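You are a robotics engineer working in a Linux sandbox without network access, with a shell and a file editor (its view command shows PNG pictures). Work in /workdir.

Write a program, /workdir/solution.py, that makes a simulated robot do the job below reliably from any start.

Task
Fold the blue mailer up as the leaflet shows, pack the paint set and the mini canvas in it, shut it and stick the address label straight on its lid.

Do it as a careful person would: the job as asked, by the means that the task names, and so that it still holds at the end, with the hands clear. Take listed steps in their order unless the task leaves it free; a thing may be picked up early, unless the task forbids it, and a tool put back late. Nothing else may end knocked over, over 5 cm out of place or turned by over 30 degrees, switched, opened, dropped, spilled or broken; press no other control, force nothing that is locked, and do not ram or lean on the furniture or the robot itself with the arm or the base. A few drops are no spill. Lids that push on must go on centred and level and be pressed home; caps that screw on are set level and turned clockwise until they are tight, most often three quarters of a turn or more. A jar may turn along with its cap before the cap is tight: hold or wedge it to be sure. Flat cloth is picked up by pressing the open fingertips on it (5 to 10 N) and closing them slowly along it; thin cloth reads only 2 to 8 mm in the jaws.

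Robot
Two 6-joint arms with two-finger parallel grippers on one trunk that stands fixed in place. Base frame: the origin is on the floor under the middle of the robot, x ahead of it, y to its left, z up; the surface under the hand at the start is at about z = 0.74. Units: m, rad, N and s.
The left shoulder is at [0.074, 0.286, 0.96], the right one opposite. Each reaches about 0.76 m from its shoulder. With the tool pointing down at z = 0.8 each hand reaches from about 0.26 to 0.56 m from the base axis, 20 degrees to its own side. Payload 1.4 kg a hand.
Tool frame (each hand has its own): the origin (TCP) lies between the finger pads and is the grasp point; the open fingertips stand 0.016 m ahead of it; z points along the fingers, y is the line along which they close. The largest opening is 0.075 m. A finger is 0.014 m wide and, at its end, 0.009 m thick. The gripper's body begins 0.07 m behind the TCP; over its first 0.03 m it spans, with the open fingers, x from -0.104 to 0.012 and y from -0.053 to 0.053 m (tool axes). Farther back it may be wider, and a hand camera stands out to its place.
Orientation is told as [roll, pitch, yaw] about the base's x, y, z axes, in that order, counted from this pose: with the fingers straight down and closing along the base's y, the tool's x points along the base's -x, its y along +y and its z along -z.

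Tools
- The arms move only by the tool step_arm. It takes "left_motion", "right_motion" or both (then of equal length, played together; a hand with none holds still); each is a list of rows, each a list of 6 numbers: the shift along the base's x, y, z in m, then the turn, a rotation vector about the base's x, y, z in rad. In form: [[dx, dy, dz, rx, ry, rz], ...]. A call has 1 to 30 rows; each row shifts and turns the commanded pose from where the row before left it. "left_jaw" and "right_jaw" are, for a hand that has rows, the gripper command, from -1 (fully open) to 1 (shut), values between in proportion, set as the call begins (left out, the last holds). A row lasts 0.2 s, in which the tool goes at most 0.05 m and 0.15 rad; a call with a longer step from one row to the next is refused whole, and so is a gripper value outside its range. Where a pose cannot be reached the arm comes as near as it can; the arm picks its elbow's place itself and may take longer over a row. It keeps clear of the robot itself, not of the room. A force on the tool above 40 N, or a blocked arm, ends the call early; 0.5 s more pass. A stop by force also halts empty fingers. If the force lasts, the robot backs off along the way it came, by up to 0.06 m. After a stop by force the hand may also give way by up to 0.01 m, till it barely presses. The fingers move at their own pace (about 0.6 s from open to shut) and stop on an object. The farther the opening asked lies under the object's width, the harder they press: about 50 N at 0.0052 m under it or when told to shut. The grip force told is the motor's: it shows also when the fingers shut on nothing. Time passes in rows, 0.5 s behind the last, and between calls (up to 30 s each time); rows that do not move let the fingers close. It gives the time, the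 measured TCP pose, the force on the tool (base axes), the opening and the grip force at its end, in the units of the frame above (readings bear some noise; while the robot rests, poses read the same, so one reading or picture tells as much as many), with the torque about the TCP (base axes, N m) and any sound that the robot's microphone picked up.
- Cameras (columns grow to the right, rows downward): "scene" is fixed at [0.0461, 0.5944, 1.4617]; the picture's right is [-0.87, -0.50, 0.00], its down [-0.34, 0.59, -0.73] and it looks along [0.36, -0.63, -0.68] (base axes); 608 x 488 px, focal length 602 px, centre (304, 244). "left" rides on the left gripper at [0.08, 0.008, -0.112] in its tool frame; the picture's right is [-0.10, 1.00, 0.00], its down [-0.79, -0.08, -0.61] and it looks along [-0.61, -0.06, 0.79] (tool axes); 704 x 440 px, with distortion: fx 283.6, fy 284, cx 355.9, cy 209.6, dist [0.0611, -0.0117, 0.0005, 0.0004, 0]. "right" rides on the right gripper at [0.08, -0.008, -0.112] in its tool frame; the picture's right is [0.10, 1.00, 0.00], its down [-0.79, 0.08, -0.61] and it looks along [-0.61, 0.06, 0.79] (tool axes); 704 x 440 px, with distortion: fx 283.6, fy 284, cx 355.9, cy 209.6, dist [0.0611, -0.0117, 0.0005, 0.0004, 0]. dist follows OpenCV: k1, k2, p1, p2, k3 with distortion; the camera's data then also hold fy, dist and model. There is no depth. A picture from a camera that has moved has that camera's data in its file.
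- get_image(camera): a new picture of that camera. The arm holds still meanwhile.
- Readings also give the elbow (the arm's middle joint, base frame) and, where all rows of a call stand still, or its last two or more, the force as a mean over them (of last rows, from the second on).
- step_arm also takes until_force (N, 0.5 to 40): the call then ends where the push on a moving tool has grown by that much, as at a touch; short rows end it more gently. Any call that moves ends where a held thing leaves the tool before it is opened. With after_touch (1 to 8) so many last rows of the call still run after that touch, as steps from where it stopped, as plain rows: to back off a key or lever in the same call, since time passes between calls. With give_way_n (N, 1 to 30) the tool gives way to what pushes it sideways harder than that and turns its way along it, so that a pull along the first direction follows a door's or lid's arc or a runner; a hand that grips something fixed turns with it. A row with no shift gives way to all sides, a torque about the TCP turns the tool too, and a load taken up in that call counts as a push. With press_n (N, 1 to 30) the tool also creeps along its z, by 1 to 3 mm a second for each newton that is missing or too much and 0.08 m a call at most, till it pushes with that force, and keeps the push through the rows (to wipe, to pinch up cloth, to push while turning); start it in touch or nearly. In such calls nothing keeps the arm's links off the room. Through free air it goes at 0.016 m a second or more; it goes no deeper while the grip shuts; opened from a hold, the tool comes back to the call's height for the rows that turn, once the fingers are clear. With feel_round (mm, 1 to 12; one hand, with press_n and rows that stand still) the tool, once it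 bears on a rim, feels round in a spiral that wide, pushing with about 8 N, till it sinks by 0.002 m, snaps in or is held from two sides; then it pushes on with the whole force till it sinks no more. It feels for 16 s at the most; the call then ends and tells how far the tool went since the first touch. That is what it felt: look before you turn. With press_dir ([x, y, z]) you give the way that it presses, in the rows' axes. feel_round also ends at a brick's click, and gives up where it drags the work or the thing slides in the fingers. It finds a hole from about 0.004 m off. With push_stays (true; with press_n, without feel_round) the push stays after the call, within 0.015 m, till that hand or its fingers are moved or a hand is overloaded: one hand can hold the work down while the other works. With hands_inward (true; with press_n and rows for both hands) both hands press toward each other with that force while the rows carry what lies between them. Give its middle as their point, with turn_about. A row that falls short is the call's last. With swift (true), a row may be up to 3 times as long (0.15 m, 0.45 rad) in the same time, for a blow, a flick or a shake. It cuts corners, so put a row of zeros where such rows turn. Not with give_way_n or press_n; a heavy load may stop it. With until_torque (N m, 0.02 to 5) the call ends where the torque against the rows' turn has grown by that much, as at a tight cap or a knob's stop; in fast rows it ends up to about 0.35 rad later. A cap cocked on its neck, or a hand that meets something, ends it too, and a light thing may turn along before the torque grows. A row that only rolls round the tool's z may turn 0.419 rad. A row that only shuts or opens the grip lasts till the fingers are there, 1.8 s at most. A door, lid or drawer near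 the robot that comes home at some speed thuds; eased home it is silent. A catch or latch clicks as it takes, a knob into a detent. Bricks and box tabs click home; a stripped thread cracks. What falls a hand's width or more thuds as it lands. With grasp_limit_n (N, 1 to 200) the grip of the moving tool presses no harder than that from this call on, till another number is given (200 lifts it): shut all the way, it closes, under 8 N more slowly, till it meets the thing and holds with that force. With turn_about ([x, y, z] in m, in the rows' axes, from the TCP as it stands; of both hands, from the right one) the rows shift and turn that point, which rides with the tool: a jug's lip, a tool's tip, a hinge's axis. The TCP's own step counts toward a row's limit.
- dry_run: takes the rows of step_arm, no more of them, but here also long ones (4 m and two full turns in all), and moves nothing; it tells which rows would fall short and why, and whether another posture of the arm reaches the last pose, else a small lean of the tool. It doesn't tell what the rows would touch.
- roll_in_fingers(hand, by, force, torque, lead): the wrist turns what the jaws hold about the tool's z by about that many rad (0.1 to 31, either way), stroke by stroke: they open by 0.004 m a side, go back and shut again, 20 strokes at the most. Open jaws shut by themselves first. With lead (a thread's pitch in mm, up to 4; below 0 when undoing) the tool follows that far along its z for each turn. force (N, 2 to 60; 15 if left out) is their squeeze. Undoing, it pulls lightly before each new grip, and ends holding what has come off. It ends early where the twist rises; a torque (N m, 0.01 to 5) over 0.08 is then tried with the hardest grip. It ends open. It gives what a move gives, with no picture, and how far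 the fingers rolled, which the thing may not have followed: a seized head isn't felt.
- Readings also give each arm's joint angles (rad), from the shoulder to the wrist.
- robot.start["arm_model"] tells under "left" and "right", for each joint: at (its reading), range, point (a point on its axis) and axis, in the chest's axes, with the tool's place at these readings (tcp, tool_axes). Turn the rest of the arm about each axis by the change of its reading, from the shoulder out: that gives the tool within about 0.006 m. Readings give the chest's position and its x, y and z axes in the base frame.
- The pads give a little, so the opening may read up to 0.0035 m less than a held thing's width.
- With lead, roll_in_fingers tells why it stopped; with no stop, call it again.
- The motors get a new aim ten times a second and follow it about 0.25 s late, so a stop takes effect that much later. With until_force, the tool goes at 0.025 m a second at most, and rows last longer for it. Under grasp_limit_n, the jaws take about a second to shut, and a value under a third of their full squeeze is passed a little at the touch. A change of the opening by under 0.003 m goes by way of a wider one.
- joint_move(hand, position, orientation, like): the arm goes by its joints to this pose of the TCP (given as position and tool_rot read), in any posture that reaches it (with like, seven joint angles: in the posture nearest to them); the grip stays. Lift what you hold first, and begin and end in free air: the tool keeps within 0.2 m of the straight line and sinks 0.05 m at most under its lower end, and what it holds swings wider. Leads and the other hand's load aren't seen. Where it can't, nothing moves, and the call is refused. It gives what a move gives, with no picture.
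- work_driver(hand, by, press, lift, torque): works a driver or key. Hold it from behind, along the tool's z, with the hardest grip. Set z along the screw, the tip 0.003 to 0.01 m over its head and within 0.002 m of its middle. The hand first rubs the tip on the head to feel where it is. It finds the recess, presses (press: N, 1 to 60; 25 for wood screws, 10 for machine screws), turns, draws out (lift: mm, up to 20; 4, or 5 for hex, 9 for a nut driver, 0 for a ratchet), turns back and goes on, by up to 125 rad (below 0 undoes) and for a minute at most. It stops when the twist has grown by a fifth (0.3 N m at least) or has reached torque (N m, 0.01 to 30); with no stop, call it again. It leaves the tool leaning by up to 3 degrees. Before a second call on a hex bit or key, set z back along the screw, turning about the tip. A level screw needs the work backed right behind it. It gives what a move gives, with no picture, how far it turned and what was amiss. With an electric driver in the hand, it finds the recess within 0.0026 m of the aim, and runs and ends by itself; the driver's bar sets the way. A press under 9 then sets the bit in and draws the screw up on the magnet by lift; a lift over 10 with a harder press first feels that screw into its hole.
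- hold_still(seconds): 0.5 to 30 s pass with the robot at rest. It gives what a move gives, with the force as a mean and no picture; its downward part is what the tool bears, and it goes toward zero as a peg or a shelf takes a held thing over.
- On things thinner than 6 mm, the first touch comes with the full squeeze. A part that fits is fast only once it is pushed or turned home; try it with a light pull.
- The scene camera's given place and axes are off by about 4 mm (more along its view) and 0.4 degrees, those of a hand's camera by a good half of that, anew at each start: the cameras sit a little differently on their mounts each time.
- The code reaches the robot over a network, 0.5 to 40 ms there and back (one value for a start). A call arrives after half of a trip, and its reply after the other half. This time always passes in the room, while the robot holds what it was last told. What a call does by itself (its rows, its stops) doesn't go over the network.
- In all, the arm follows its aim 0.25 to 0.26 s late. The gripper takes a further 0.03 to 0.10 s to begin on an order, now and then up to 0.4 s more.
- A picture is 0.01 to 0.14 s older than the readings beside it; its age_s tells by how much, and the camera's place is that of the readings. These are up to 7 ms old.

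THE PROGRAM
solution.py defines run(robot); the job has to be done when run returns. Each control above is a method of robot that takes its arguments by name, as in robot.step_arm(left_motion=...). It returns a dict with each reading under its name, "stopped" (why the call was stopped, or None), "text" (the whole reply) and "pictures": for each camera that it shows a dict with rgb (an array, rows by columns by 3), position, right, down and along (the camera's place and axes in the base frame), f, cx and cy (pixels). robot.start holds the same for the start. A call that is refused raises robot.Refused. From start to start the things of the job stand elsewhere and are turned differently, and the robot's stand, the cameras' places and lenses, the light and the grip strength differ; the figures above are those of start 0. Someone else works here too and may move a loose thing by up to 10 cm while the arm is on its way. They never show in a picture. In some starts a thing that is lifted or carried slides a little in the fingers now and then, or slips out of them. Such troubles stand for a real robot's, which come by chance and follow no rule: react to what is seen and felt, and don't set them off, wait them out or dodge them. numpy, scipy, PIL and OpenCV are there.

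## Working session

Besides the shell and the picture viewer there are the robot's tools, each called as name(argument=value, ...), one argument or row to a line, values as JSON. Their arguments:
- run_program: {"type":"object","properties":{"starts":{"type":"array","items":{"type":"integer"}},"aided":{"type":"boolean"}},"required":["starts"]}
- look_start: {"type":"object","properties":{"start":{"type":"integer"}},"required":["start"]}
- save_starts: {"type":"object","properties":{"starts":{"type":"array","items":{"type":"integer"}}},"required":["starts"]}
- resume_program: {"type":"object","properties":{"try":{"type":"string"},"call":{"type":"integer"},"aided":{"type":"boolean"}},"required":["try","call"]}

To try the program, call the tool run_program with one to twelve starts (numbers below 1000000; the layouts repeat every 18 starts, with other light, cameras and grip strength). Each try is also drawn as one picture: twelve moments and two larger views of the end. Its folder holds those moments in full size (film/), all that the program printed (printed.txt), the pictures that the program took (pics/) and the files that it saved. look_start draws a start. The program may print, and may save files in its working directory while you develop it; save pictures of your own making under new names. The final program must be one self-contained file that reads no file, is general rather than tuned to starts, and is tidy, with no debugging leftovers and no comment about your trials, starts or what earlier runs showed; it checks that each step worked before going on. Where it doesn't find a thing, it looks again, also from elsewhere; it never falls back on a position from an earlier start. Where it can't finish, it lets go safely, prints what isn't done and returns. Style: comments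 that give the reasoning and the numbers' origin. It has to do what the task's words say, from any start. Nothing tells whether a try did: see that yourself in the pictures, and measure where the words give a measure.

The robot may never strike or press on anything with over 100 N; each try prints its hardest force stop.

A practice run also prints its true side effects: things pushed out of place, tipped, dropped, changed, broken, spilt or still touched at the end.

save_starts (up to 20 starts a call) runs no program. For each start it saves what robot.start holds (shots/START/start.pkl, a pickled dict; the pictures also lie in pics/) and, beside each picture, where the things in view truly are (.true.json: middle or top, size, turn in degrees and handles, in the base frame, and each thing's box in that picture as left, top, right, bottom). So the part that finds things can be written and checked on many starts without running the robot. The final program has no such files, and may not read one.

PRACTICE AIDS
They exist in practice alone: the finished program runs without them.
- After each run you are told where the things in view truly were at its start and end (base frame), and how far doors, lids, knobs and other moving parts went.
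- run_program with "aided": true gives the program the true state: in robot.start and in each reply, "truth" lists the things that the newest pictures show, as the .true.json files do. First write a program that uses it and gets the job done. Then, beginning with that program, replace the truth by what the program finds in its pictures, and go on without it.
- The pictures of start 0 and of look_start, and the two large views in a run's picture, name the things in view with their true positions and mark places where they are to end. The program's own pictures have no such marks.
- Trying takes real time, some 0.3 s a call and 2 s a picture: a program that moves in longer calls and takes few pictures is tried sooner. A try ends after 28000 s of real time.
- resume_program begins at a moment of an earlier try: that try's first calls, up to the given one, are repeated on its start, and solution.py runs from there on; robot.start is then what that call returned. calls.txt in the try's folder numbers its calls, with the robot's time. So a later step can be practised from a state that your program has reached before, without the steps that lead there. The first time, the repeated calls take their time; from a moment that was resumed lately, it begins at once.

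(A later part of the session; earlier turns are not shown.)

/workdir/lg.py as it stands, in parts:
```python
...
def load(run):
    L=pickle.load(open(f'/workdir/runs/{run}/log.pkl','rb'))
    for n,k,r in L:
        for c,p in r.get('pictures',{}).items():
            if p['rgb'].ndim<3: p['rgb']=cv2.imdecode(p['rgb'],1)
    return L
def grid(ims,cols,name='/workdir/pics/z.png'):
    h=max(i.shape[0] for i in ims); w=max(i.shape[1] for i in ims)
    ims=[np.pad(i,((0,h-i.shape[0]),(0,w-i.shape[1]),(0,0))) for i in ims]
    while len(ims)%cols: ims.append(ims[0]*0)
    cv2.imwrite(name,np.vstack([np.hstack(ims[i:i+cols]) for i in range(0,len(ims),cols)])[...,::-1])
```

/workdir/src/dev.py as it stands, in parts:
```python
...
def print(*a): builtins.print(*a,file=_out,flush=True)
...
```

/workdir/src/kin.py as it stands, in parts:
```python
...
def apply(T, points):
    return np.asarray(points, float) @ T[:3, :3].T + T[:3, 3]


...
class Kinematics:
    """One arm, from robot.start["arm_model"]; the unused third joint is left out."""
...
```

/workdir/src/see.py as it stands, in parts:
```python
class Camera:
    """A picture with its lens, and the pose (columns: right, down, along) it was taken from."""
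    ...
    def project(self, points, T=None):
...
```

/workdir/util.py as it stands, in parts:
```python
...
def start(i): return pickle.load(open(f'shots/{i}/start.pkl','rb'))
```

View /workdir/runs/025_start7/film.png

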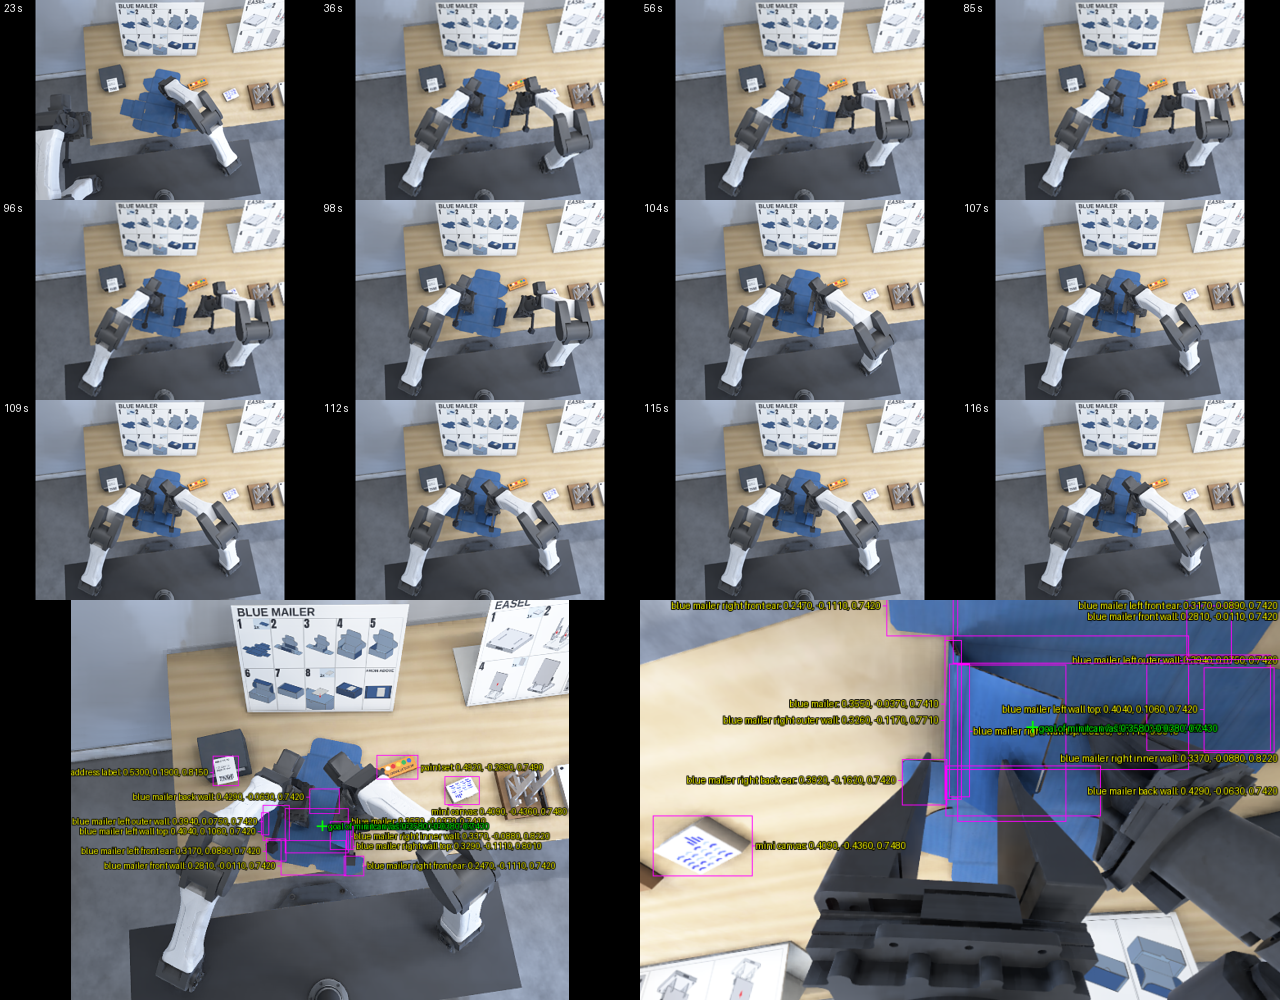

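```bash
cd /workdir; cat cal0.py cal3.py geo0.py lg.py; sed -n 1,60p exp3.py
```

```text
import pickle,sys
exec(open('src/kin.py').read()+open('src/see.py').read())
def load(run):
    L=pickle.load(open(f'runs/{run}/log.pkl','rb'))
    for n,k,r in L:
        for c,p in r.get('pictures',{}).items():
            if p['rgb'].ndim<3: p['rgb']=cv2.imdecode(p['rgb'],1)
    return L
HALF=np.array([(0,-98),(7,-101),(10,-108),(85,-108),(85,-106),(107,-106),(130,-91),(130,-55),(127,-51.5),(130,-50),(147.3,-50),(147.3,-46),(154,-46),(211.5,-43),(211.5,-9),(214,-6),(214,6),(211.5,9),(211.5,43),(154,46),(147.3,46),(147.3,50),(130,50),(127,51.5),(130,55),(130,91),(107,106),(85,106),(85,108),(77,108),(77,110),(90,114),(103,122),(116,135),(127,151),(127,178),(77,196),(77,203),(72,203),(72,235),(70.5,242.6),(66.1,249.1),(59.6,253.5),(52,255),(0,255)])/1000
OUT=np.vstack([HALF,(HALF*[-1,1])[-2:0:-1]])
def outline(step=0.004):
    P=[];N=[]
    for a,b in zip(OUT,np.roll(OUT,-1,0)):
        L=np.linalg.norm(b-a)
        if L<0.012: continue
        t=(b-a)/L; n=int((L-0.006)/step)+1
        for s in np.linspace(0.003,L-0.003,n): P.append(a+t*s); N.append([t[1],-t[0]])
    return np.c_[P,np.zeros(len(P))],np.c_[N,np.zeros(len(P))]
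OP,ON=outline()
def match(cam,T,B,reach):
    P=apply(B,OP); N=ON@B[:3,:3].T
    facing=((T[:3,3]-P)*N).sum(1)>0
    P=P+np.where(facing,-0.0015,0.0015)[:,None]*EZ
    p=cam.project(P,T); t=cam.project(P+0.001*np.cross(EZ,N),T)-p
    n=np.c_[t[:,1],-t[:,0]]; n/=np.linalg.norm(n,axis=1)[:,None]+1e-9
    n*=np.sign(((cam.project(P+0.001*N,T)-p)*n).sum(1))[:,None]
    s=np.arange(-reach-4,reach+4.01,0.5)
    px=p[:,None]+s[None,:,None]*n[:,None]
    b=sample(cam.blue,px); c=sample(cam.chroma,px)
    good=(b[:,:-16]>0.22)&(b[:,16:]<-0.03)&cam.inside(px[:,8:-8],4)
    g=(c[:,6:-10]-c[:,10:-6])*good
    j=np.argmax(g*(1-0.3*np.abs(s[8:-8])/reach),1); ok=good[np.arange(len(j)),j]
    idx=j[:,None]+np.arange(2,15)
    w=np.take_along_axis(c,idx,1); d=np.maximum(w[:,:-1]-w[:,1:],0)**2
    off=(d*(s[idx][:,:-1]+.25)).sum(1)/(d.sum(1)+1e-6)
    return P[ok],(p+off[:,None]*n)[ok],n[ok],ok
def fitcam(cam,B):
    T=cam.T.copy()
    # coarse
    G=np.array([(u,v,0) for u in np.arange(-.24,.24,.008) for v in np.arange(-.14,.29,.008)])
    ins=np.array([cv2.pointPolygonTest(OUT.astype(np.float32),(g[0],g[1]),False)>0 for g in G])
    G=apply(B,G); cls=cv2.GaussianBlur((cam.blue>0.22).astype(np.float32)-(cam.blue<-0.03),(0,0),2)
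    best=None
    for a in np.radians(np.arange(-7,7.1,1.75)):
      for b in np.radians(np.arange(-7,7.1,1.75)):
        for c in np.radians([-4,0,4]):
            T2=T@pose((0,0,0),rot([a,b,c])); p=cam.project(G,T2)
            sc=(sample(cls,p)*cam.inside(p)*np.where(ins,1,-1)).sum()
            if best is None or sc>best[0]: best=(sc,T2)
    T=best[1]
    for reach in (16,10,6,3,2):
        P,p,n,ok=match(cam,T,B,reach)
        if len(P)<40: return None
        f=lambda x:np.r_[((cam.project(P,T@pose(x[:3],rot(x[3:])))-p)*n).sum(1)]
        r=optimize.least_squares(f,np.zeros(6),loss='cauchy',f_scale=reach/5)
        T=T@pose(r.x[:3],rot(r.x[3:]))
    return T,P,p,n,ok,r.fun
def true_pose(L):
    piv={'back wall':(0,78.6),'front wall':(0,-78.6),'left inner wall':(-182.85,0),'right inner wall':(182.85,0),'left outer wall':(-118.05,0),'right outer wall':(118.05,0),'left wall top':(-150.8,0),'right wall top':(150.8,0),'left back ear':(-106.3,77),'right back ear':(106.3,77),'left front ear':(-106.3,-77),'right front ear':(106.3,-77),'lid':(0,155.4),'tuck flap':(0,228.5),'left lid wing':(-98.25,155.4),'right lid wing':(98.25,155.4),'':(0,0)}
    D={}
    for n,k,r in L:
        for t in r.get('truth',[]):
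            if t['name'].startswith('blue mailer') and t['name'][12:] in piv: D.setdefault(t['name'][12:],t['centre'][:2])
    a=np.array([piv[k] for k in D])/1000; b=np.array(list(D.values()))
    za=(a-a.mean(0))@[1,1j]; zb=(b-b.mean(0))@[1,1j]; ang=np.angle((zb*za.conj()).sum())
    R=rot(EZ*ang); return pose(np.r_[b.mean(0)-R[:2,:2]@a.mean(0),0.7415],R)
if __name__=='__main__':
  for run in sys.argv[1:]:
    L=load(run); B=true_pose(L); out=[]; last=L[0][2]
    for n,k,r in L:
        if 'left_position' in r: last=r
        for c,p in r.get('pictures',{}).items():
            cam=Camera(p); res=fitcam(cam,B)
            if res is None: continue
            T=res[0]
            if c!='scene':
                M=read_pose(last,c); X=inv(M)@cam.T; Mt=T@inv(X)
                out.append(dict(h=c,cam=cam,T=T,M=M,X=X,q=np.array(last[c+'_joint angles'])[Kinematics.JOINTS],res=res,last=last))
                if len(out)%4==0: print(c[0],len(res[1]),'%.2f'%res[5].std(),'tcp',np.round((Mt[:3,3]-M[:3,3])*1000,1),'rot',np.round(np.degrees(rotvec(Mt[:3,:3]@M[:3,:3].T)),1),'rot tool',np.round(np.degrees(rotvec(M[:3,:3].T@Mt[:3,:3])),1))
            else: print('scene',np.round((T[:3,3]-cam.T[:3,3])*1000,1),np.round(np.degrees(rotvec(T[:3,:3]@cam.T[:3,:3].T)),2))
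    pickle.dump((out,B,L[0][2]),open(f'cal_{run}.pkl','wb'))
import pickle,sys
exec(''.join(open(f'src/{m}.py').read() for m in ['kin','see','arm','blank']))
np.set_printoptions(precision=2,suppress=True,linewidth=200)
import cal0,__main__
for run in sys.argv[1:]:
    out,B,st=pickle.load(open(f'cal_{run}.pkl','rb')); FX={}
    res=[]
    for h in HANDS:
        arm=Arm(st,h); D=[o for o in out if o['h']==h]
        for o in D:
            o['w']=arm.weight(o['q']); T=o['T']; cam=o['cam']
            for it in range(2):
                P,p,n=match_rim(cam,T,B,2)
                f=lambda x:((cam.project(apply(B,P),T@pose(x[:3],rot(x[3:])))-p)*n).sum(1)
                r=optimize.least_squares(f,np.zeros(6),loss='cauchy',f_scale=.4); T=T@pose(r.x[:3],rot(r.x[3:]))
            o['T']=T; o['m']=(P,p,n); o['e']=r.fun; o['J']=r.jac
        print('pnp px',np.median([np.median(np.abs(o['e'])) for o in D]))
        pred=lambda x,o:arm.correction(o['q'],x,o['w'])@o['M']@arm.lens(x)
        def f(z):
            x=arm.USUAL+z*arm.SPREAD; r=[]
            for o in D:
                d=inv(o['T'])@pred(x,o); d=np.r_[d[:3,3],rotvec(d[:3,:3])]
                C=np.linalg.inv(o['J'].T@o['J'])*1.0+np.diag([0.0003**2]*3+[0.001**2]*3)
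                r.append(np.linalg.solve(np.linalg.cholesky(C),d))
            return np.r_[np.concatenate(r),z]
        r=optimize.least_squares(f,np.zeros(23)); x=arm.USUAL+r.x*arm.SPREAD; FX[h]=x
        E=np.array([np.r_[((o['T']@inv(o['X']))[:3,3]-(pred(x,o)@inv(o['X']))[:3,3])*1000,np.degrees(rotvec(pred(x,o)[:3,:3].T@o['T'][:3,:3]))] for o in D])
        print(h,r.fun[:-23].std().round(2),'dq',np.degrees(x[:6]),'sag',np.degrees(x[6:12]),'base',x[12:15]*1000,np.degrees(x[15:17]),'cam',x[17:20]*1000,np.degrees(x[20:]),'\n    sd',E.std(0))
    pickle.dump(FX,open(f'fix_{run}.pkl','wb'))
import json,numpy as np
acc={}
def truth(i):
    T={}
    for c in ['scene','left','right']:
        for t in json.load(open(f'shots/{i}/pics/000_{c}.true.json'))['things']: T[t['name']]=t
    return T
def pose(T):
    m=T['blue mailer']; a=np.radians(m['yaw']); c=np.array(m['centre'])
    u=np.array([np.cos(a),np.sin(a),0]); v=np.array([-np.sin(a),np.cos(a),0])
    s=0
    for n,t in T.items():
        if 'pivot' in t and n.startswith('blue'):
            d=np.array(t['centre'])-c
            if 'left' in n: s-=np.sign(d@u)
            if 'right' in n: s+=np.sign(d@u)
    if s<0: a+=np.pi
    return c,(a+np.pi)%(2*np.pi)-np.pi
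if __name__=='__main__':
  for i in range(18):
    T=truth(i); c,a=pose(T)
    print(i,c,round(np.degrees(a)), 'rel to nominal',round((np.degrees(a)+90+180)%360-180))
    R=np.array([[np.cos(a),-np.sin(a),0],[np.sin(a),np.cos(a),0],[0,0,1]])
    for n,t in T.items():
        if n.startswith('blue mailer ') and 'pivot' in t:
            acc.setdefault(n,[]).append(np.r_[(np.array(t['centre'])-c)@R,(np.array(t['pivot'])-c)@R,np.array(t['axis'])@R,(np.array(t['handles'][0])-c)@R if 'handles' in t else [0,0,0],t['now'],t['shut_open']])
  np.set_printoptions(precision=1,suppress=True,linewidth=200)
  for n,v in sorted(acc.items()):
    v=np.array(v); m=v.mean(0)
    print(f'{n[12:]:18s}',len(v),'c',m[:3]*1000,'piv',m[3:6]*1000,'ax',m[6:9],'h',m[9:12]*1000,'sd',v[:,:2].std(0)*1000)
import pickle,sys,glob
exec(''.join(open(f'/workdir/src/{m.strip()}.py').read() for m in open('/workdir/src/ORDER')))
np.set_printoptions(precision=2,suppress=True,linewidth=200)
def load(run):
    L=pickle.load(open(f'/workdir/runs/{run}/log.pkl','rb'))
    for n,k,r in L:
        for c,p in r.get('pictures',{}).items():
            if p['rgb'].ndim<3: p['rgb']=cv2.imdecode(p['rgb'],1)
    return L
def grid(ims,cols,name='/workdir/pics/z.png'):
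    h=max(i.shape[0] for i in ims); w=max(i.shape[1] for i in ims)
    ims=[np.pad(i,((0,h-i.shape[0]),(0,w-i.shape[1]),(0,0))) for i in ims]
    while len(ims)%cols: ims.append(ims[0]*0)
    cv2.imwrite(name,np.vstack([np.hstack(ims[i:i+cols]) for i in range(0,len(ims),cols)])[...,::-1])
FX={'left': [0.0031939226814051264, 0.005520748930695572, -0.0007217129983779038, 0.0037693608655154616, 0.011795913046921546, 0.0012464917167789337, -6.81939642893619e-24, 0.0003338342725313612, -0.0007289246870957572, 0.009613797318983834, 0.00523830553751081, 0.015132180193819738, 0.0019136163167680685, 0.0009633416846136549, -0.002920703369966577, -0.002029651855192533, -0.006246046913691363, -0.0003960665444661947, -0.0012531884957928527, -0.004931315171555832, -0.0038433918000482016, 0.0015920820711503771, 0.0013903112229186052], 'right': [0.008085414200067162, 0.01305503738102871, 0.007809333076129468, 0.019089398342632007, 0.02764233498859015, 0.04874775488929355, 7.801640406967373e-25, 0.00025735108215454506, -0.0005073711249460912, 0.007932123701035887, 0.011162342310623234, 0.008514697715312144, 0.0064602431358578615, -0.002270348902909022, -0.0035977916729681343, 0.006949881744362793, -0.019029149944857545, -0.0015565884287505717, 0.00010363090156824853, -0.00017570160667196422, 0.0007415263246275763, -0.004014189546769209, -0.0005544681207400862]}
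B7=np.array([[-0.3479753073395249, 0.9375036989164166, 0.0, 0.3619244811978097], [-0.9375036989164166, -0.3479753073395249, 0.0, -0.03072126788183717], [0.0, 0.0, 1.0, 0.7415], [0.0, 0.0, 0.0, 1.0]])

def tool(tip,along,across):
    z=unit(along); y=unit(across-z*(np.asarray(across,float)@z))
    return pose(np.asarray(tip,float)-0.016*z,np.c_[np.cross(y,z),y,z])
def tip(T): return apply(T,[0,0,0.016])
def shifted(T,d): return pose(T[:3,3]+d,T[:3,:3])
def main(robot):
    rig=Rig(robot); L,R=rig.left,rig.right
    for h,a in rig.arms.items(): a.fix=np.array(FX[h]); a.aim=a.now()
    B=B7.copy(); B[2,3]=0.74
    def bt(p,z,y): return B@tool(np.array(p)/1000,z,y)
    def st(a): return apply(inv(B),tip(a.now()))*1000, a.force@B[:3,:3]
    def show(t):
        rig.look('scene'); print(t,'L',*st(L),robot.angles(),robot.truth['blue mailer']['centre'],robot.truth['blue mailer']['yaw'],robot.truth['blue mailer']['tilt'])
    hz=np.array([-0.6,0,-0.8]); hy=-np.array([0.5,-1,0])*[1,1,1]
    # tool y of a hand that points forward is base +y = -u
    hy=np.array([0,-1.,0])
    lz=unit([0.0,0.0,-1]); ly=np.array([0,1.,0])
    rig.move({R:bt((60,25,60),hz,hy),L:bt((-55,-122,60),lz,ly)},jaws={R:0,L:0})
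    rig.move({R:bt((60,25,0.5),hz,hy)},speed=0.05); print('hold',*st(R))
    rig.move({L:bt((-55,-122,-3),lz,ly)},speed=0.05); show('down')
    mark(rig,'a')
    rig.move({L:bt((-55,-110,-3),lz,ly)},speed=0.02); show('push')
    def arc(a,r=54):
        a=np.radians(a); return bt((-55,-49-7-r*np.cos(a),-3+r*np.sin(a)),lz,ly)
    for a in (5,10,20,40):
        rig.move({L:arc(a)},speed=0.02); show(a)
    rig.move({L:bt((-55,-85,15),lz,ly)},speed=0.05); show('under')
    for v in (-75,-56,-45,-35,-25,-15):
        rig.move({L:bt((-55,v,35),lz,ly)},speed=0.05); show(('in',v))
        rig.move({L:bt((-55,-125,35),lz,ly)},speed=0.1); show('   out')
        rig.move({L:bt((-55,-125,10),lz,ly)},speed=0.1)
        rig.move({L:bt((-55,-85,15),lz,ly)},speed=0.1)
    rig.move({L:bt((-55,-125,35),lz,ly)},speed=0.1)
    for k in (2,5,20,30):
        robot.hold_still(seconds=k); show(('wait',k))
```

View /workdir/pics/m0.png

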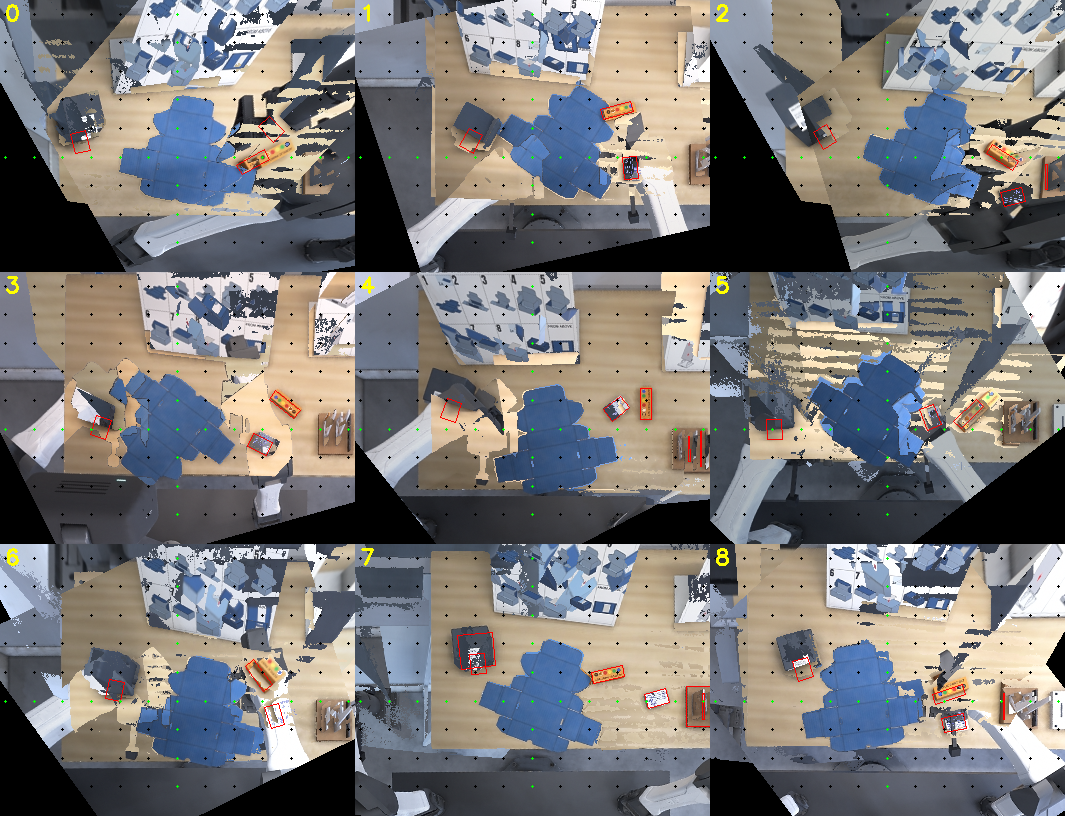

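View /workdir/pics/m1.png

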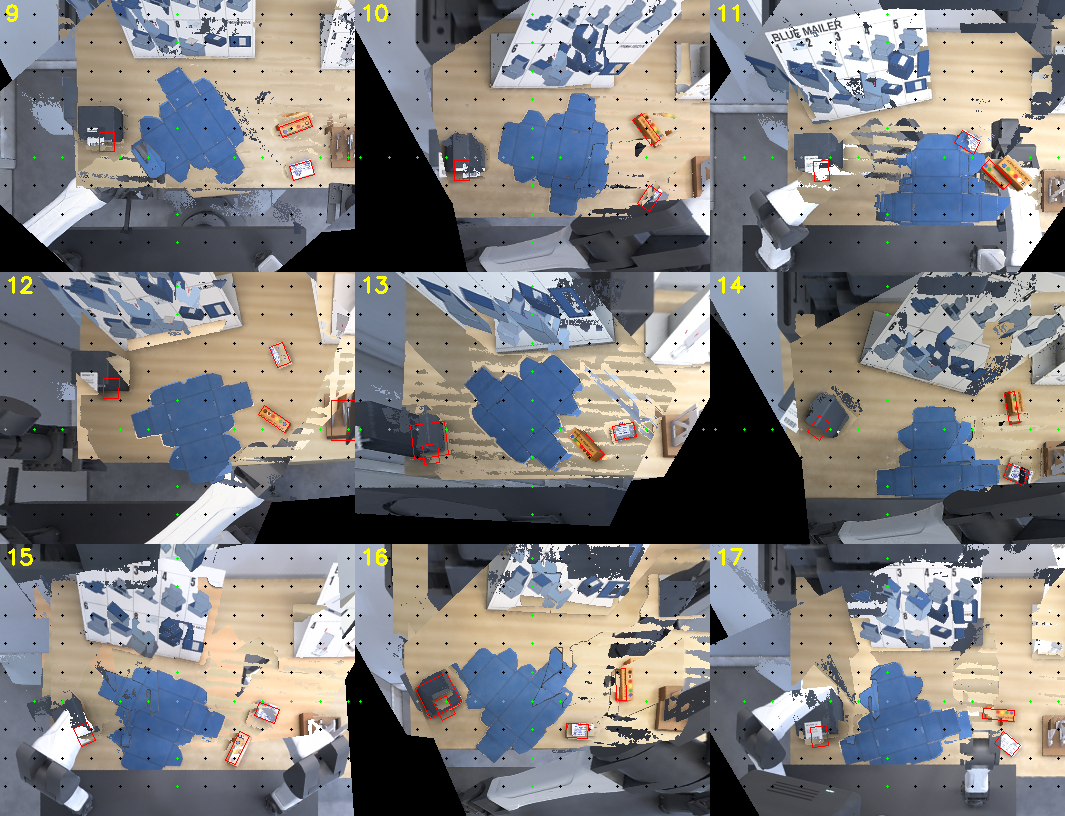

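```bash
cd /workdir; cat > t1.py <<'E'
from lg import *
for i in range(18):
    s=pickle.load(open(f'shots/{i}/start.pkl','rb')); p=s['pictures']['scene']
    print(i,np.array(s['left_position']),np.array(s['left_tool_rot']),np.array(s['right_position']),np.array(s['right_tool_rot']),'cam',np.array(p['position']),np.array(p['along']),np.asarray(p['rgb']).shape[:2],round(p['f']),np.array(s['chest position']))
s=pickle.load(open(f'shots/7/start.pkl','rb')); k=Kinematics(s,'right'); print(np.degrees(k.range)); print(k.points,k.axes,k.tool, k.at)
E
python3 t1.py; cat exp2.py | head -40; cat maps.py
```

```text
0 [0.27 0.05 0.99] [-0.01 -0.   -0.01] [ 0.29 -0.16  1.  ] [0.01 0.   0.  ] cam [0.05 0.59 1.46] [ 0.36 -0.63 -0.68] (488, 608) 602 [0.   0.   0.96]
1 [0.27 0.02 0.98] [-0.   -0.01 -0.01] [ 0.31 -0.25  0.96] [ 0.01 -0.    0.  ] cam [ 0.27 -0.09  1.75] [ 0.19  0.04 -0.98] (488, 608) 554 [-0.    0.    0.96]
2 [ 0.27 -0.01  0.96] [ 0.   -0.01 -0.01] [ 0.3  -0.33  0.96] [ 0. -0.  0.] cam [0.13 0.53 1.51] [ 0.21 -0.7  -0.69] (488, 608) 591 [-0.    0.    0.96]
3 [0.26 0.09 1.01] [-0.01  0.   -0.01] [ 0.33 -0.22  0.96] [ 0.01 -0.01  0.  ] cam [-0.09 -0.21  2.06] [ 0.41  0.11 -0.91] (488, 608) 670 [0.   0.   0.96]
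4 [0.27 0.02 0.96] [-0.   -0.01 -0.01] [ 0.21 -0.51  1.  ] [-0.01  0.   -0.01] cam [ 0.14 -0.25  1.79] [ 0.3   0.16 -0.94] (488, 608) 534 [0.   0.   0.96]
5 [0.28 0.18 1.02] [-0.01  0.   -0.01] [ 0.32 -0.1   0.96] [0.   0.   0.01] cam [ 0.27 -0.07  1.83] [ 0.19  0.15 -0.97] (488, 608) 508 [-0.   -0.    0.96]
6 [0.27 0.02 0.96] [ 0.   -0.01 -0.01] [ 0.3  -0.26  0.96] [ 0.01 -0.    0.  ] cam [ 0.13 -0.2   1.71] [ 0.29  0.14 -0.95] (488, 608) 583 [-0.   -0.    0.96]
7 [0.29 0.41 0.95] [0.01 0.01 0.  ] [ 0.27 -0.58  0.96] [-0.01  0.   -0.01] cam [ 0.19 -0.01  1.85] [ 0.21 -0.03 -0.98] (488, 608) 504 [ 0.   -0.    0.96]
8 [0.25 0.47 1.02] [0.01 0.   0.01] [ 0.32 -0.09  0.96] [ 0.   -0.01  0.  ] cam [0.26 0.16 1.8 ] [ 0.1  -0.13 -0.99] (488, 608) 517 [ 0.   -0.    0.96]
9 [0.27 0.02 0.96] [-0.   -0.01 -0.01] [ 0.2  -0.52  1.  ] [-0.01  0.   -0.01] cam [ 0.31 -0.26  1.81] [ 0.15  0.13 -0.98] (488, 608) 488 [ 0.   -0.    0.96]
10 [ 0.27 -0.03  0.96] [-0.01  0.   -0.01] [ 0.29 -0.27  0.96] [0. 0. 0.] cam [0.21 0.55 1.56] [ 0.15 -0.66 -0.73] (488, 608) 525 [-0.   -0.    0.96]
11 [ 0.27 -0.04  0.98] [-0.01  0.   -0.01] [ 0.25 -0.3   0.96] [ 0.   -0.    0.01] cam [ 0.17 -0.12  1.76] [ 0.1   0.14 -0.98] (488, 608) 420 [ 0.   -0.    0.96]
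12 [0.27 0.05 0.98] [-0.01  0.   -0.01] [ 0.22 -0.5   0.98] [-0.01  0.   -0.01] cam [ 0.27 -0.67  1.61] [ 0.26  0.6  -0.75] (488, 608) 536 [0.   0.   0.96]
13 [0.32 0.1  0.98] [-0.01  0.   -0.01] [ 0.26 -0.09  1.01] [0.   0.01 0.01] cam [ 0.08 -0.83  1.13] [ 0.42  0.85 -0.31] (488, 608) 668 [-0.    0.    0.96]
14 [ 0.27 -0.04  0.96] [-0.   -0.01 -0.  ] [ 0.27 -0.29  1.02] [0.01 0.   0.  ] cam [0.23 0.56 1.52] [ 0.07 -0.7  -0.71] (488, 608) 502 [-0.   -0.    0.96]
15 [0.31 0.12 1.  ] [ 0.    0.   -0.01] [ 0.31 -0.13  0.99] [ 0.01 -0.    0.  ] cam [0.12 0.02 1.82] [ 0.18  0.03 -0.98] (488, 608) 504 [-0.   -0.    0.96]
16 [0.31 0.13 0.96] [ 0.   -0.01 -0.  ] [ 0.29 -0.16  0.99] [ 0.01 -0.    0.  ] cam [0.1  0.62 1.47] [ 0.28 -0.67 -0.69] (488, 608) 575 [-0.    0.    0.96]
17 [0.27 0.03 0.96] [-0.   -0.01 -0.01] [ 0.34 -0.3   0.96] [ 0.01 -0.01  0.01] cam [-0.04 -0.26  2.11] [ 0.23  0.1  -0.97] (488, 608) 668 [0.   0.   0.96]
[[-148.  173.]
 [ -88.  118.]
 [   2.  175.]
 [ -88.   88.]
 [   2.  178.]
 [-118.  118.]]
[[ 0.06 -0.3   0.92]
 [ 0.07 -0.31  0.96]
 [ 0.14 -0.39  1.2 ]
 [ 0.31 -0.58  1.2 ]
 [ 0.34 -0.61  1.12]
 [ 0.31 -0.58  1.09]] [[ 0.    0.    1.  ]
 [ 0.75  0.67  0.  ]
 [ 0.75  0.67  0.  ]
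 [ 0.75  0.67  0.  ]
 [-0.67  0.75 -0.01]
 [-0.   -0.01 -1.  ]] [[-1.    0.01 -0.    0.27]
 [ 0.01  1.   -0.01 -0.58]
 [ 0.   -0.01 -1.    0.96]
 [ 0.    0.    0.    1.  ]] [-0.84  0.41  1.42  1.3   1.58 -0.84]
FX={'left': [0.0031939226814051264, 0.005520748930695572, -0.0007217129983779038, 0.0037693608655154616, 0.011795913046921546, 0.0012464917167789337, -6.81939642893619e-24, 0.0003338342725313612, -0.0007289246870957572, 0.009613797318983834, 0.00523830553751081, 0.015132180193819738, 0.0019136163167680685, 0.0009633416846136549, -0.002920703369966577, -0.002029651855192533, -0.006246046913691363, -0.0003960665444661947, -0.0012531884957928527, -0.004931315171555832, -0.0038433918000482016, 0.0015920820711503771, 0.0013903112229186052], 'right': [0.008085414200067162, 0.01305503738102871, 0.007809333076129468, 0.019089398342632007, 0.02764233498859015, 0.04874775488929355, 7.801640406967373e-25, 0.00025735108215454506, -0.0005073711249460912, 0.007932123701035887, 0.011162342310623234, 0.008514697715312144, 0.0064602431358578615, -0.002270348902909022, -0.0035977916729681343, 0.006949881744362793, -0.019029149944857545, -0.0015565884287505717, 0.00010363090156824853, -0.00017570160667196422, 0.0007415263246275763, -0.004014189546769209, -0.0005544681207400862]}
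B7=np.array([[-0.3479753073395249, 0.9375036989164166, 0.0, 0.3619244811978097], [-0.9375036989164166, -0.3479753073395249, 0.0, -0.03072126788183717], [0.0, 0.0, 1.0, 0.7415], [0.0, 0.0, 0.0, 1.0]])

def tool(tip,along,across):
    z=unit(along); y=unit(across-z*(np.asarray(across,float)@z))
    return pose(np.asarray(tip,float)-0.016*z,np.c_[np.cross(y,z),y,z])
def tip(T): return apply(T,[0,0,0.016])
def shifted(T,d): return pose(T[:3,3]+d,T[:3,:3])
def main(robot):
    rig=Rig(robot); L,R=rig.left,rig.right
    for h,a in rig.arms.items(): a.fix=np.array(FX[h]); a.aim=a.now()
    mark(rig,'s')
    # left hand hangs, right looks at it
    rig.move({R:pose([0.30,-0.13,0.86],rot(EZ*1.4)@rot(EY*-0.95)@DOWN)})
    for yaw,w in ((0,0),(0,0.04),(-0.8,0.04),(-1.57,0.04),(-1.57,0)):
        rig.move({L:tool([0.31,-0.03,0.865],-EZ,rot(EZ*yaw)@EY)},jaws={L:w})
        rig.grip({L:w})
        c=rig.look('right'); robot.log.append(('note',dict(L=L.now(),T=c.T,w=L.opening),{}))
    rig.move({R:pose([0.3,-0.3,0.95],DOWN),L:pose([0.33,0.15,0.93],DOWN)})
    P=np.array([0.37,-0.31,0.74])
    rig.grip({R:0})
    for ax,ang in ((EX,0),(EX,0.5),(EX,-0.5),(EY,-0.5),(EY,-0.75),(EY,0.3)):
        Rm=rot(ax*ang); T=tool(P,Rm@-EZ,Rm@EY)
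        rig.move({R:shifted(T,EZ*0.04)})
        print(ax,ang)
        for dz in (0.012,0.006,0.002,-0.002,-0.006,-0.010):
            s=rig.move({R:[shifted(T,EZ*dz)]*3},speed=0.03)
            print('  ',dz,(tip(R.now())-P)*1000,R.force,s)
        rig.move({R:shifted(T,EZ*0.04)})
from lg import *
import geo0
S=0.0035
xs=np.arange(0.95,0.0,-S); ys=np.arange(0.62,-0.62,-S)
X,Y=np.meshgrid(xs,ys,indexing='ij'); P=np.stack([X,Y,0*X+0.74],-1)
def px(p): return (int((0.62-p[1])/S),int((0.95-p[0])/S))
ims=[]
for i in range(18):
    st=pickle.load(open(f'shots/{i}/start.pkl','rb'))
    im=np.zeros(X.shape+(3,),np.uint8); best=np.zeros(X.shape)
    for n in ('scene','left','right'):
        c=Camera(st['pictures'][n]); p=c.project(P); rgb=sample(c.rgb,p)
        front=((P-c.T[:3,3])@c.T[:3,2])>0.05
        ok=c.inside(p)&front
        f=rgb.astype(float); sat=(f.max(-1)-f.min(-1))/(f.max(-1)+20)
        sc=ok*(0.01+(sat>0.18)*(f.max(-1)>70)*(2 if n=='scene' else 1)+(0.5 if n=='scene' else 0))
        im[sc>best]=rgb[sc>best]; best=np.maximum(best,sc)
    T=geo0.truth(i)
    for n,t in T.items():
        if 'size' in t and len(t['size'])==3 and not n.startswith('blue'):
            a=np.radians(t['yaw']); R=rot(EZ*a); q=[np.array(t['centre'])+R@(np.array(t['size'])*[u,v,0]/2) for u,v in((1,1),(1,-1),(-1,-1),(-1,1))]
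            cv2.polylines(im,[np.array([px(k) for k in q])],True,(255,0,0),1)
    for x in np.arange(0.1,0.91,0.1):
        for y in np.arange(-0.6,0.61,0.1): cv2.circle(im,px((x,y)),1,(0,255,0) if abs(y)<0.01 or abs(x-0.4)<0.01 else (0,0,0),-1)
    cv2.putText(im,str(i),(5,20),0,0.7,(255,255,0),2)
    ims.append(im)
grid(ims[:9],3,'pics/m0.png'); grid(ims[9:],3,'pics/m1.png')
```

```bash
cd /workdir; ls runs/004_start7/pics runs/005_start7/pics | head -30; cat > t1.py <<'E'
from lg import *
for run in ['004_start7','005_start7','006_start7']:
    L=load(run); notes=[(i,k) for i,(n,k,r) in enumerate(L) if n=='note']
    print(run,len(notes))
    if notes:
        ims=[]
        for i,k in notes:
            c=Camera(L[i-1][2]['pictures']['right']); im=c.rgb.copy()
            im=cv2.resize(im,None,fx=2,fy=2,interpolation=cv2.INTER_CUBIC)
            im=(255*(im/255.)**0.55).astype(np.uint8)
            w=k['w']/2
            for x in np.arange(-0.10,0.021,0.01):
                for z in np.arange(-0.10,0.021,0.01):
                    p=c.project(apply(k['L'],[x,-w,z]),k['T'])*2+0.5
                    cv2.circle(im,tuple(int(v) for v in p),1,(255,0,0) if abs(x)<1e-6 or abs(z)<1e-6 else (0,255,0),-1)
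            ims.append(im[0:600,350:1100])
        grid([ims[0],ims[1],ims[2],ims[3]],2); break
E
python3 t1.py
```

```text
runs/004_start7/pics:
000_left.json
000_left.png
000_right.json
000_right.png
000_scene.json
000_scene.png

runs/005_start7/pics:
000_left.json
000_left.png
000_right.json
000_right.png
000_scene.json
000_scene.png
005_right.json
005_right.png
008_right.json
008_right.png
012_right.json
012_right.png
015_right.json
015_right.png
019_right.json
019_right.png
004_start7 0
005_start7 5
```

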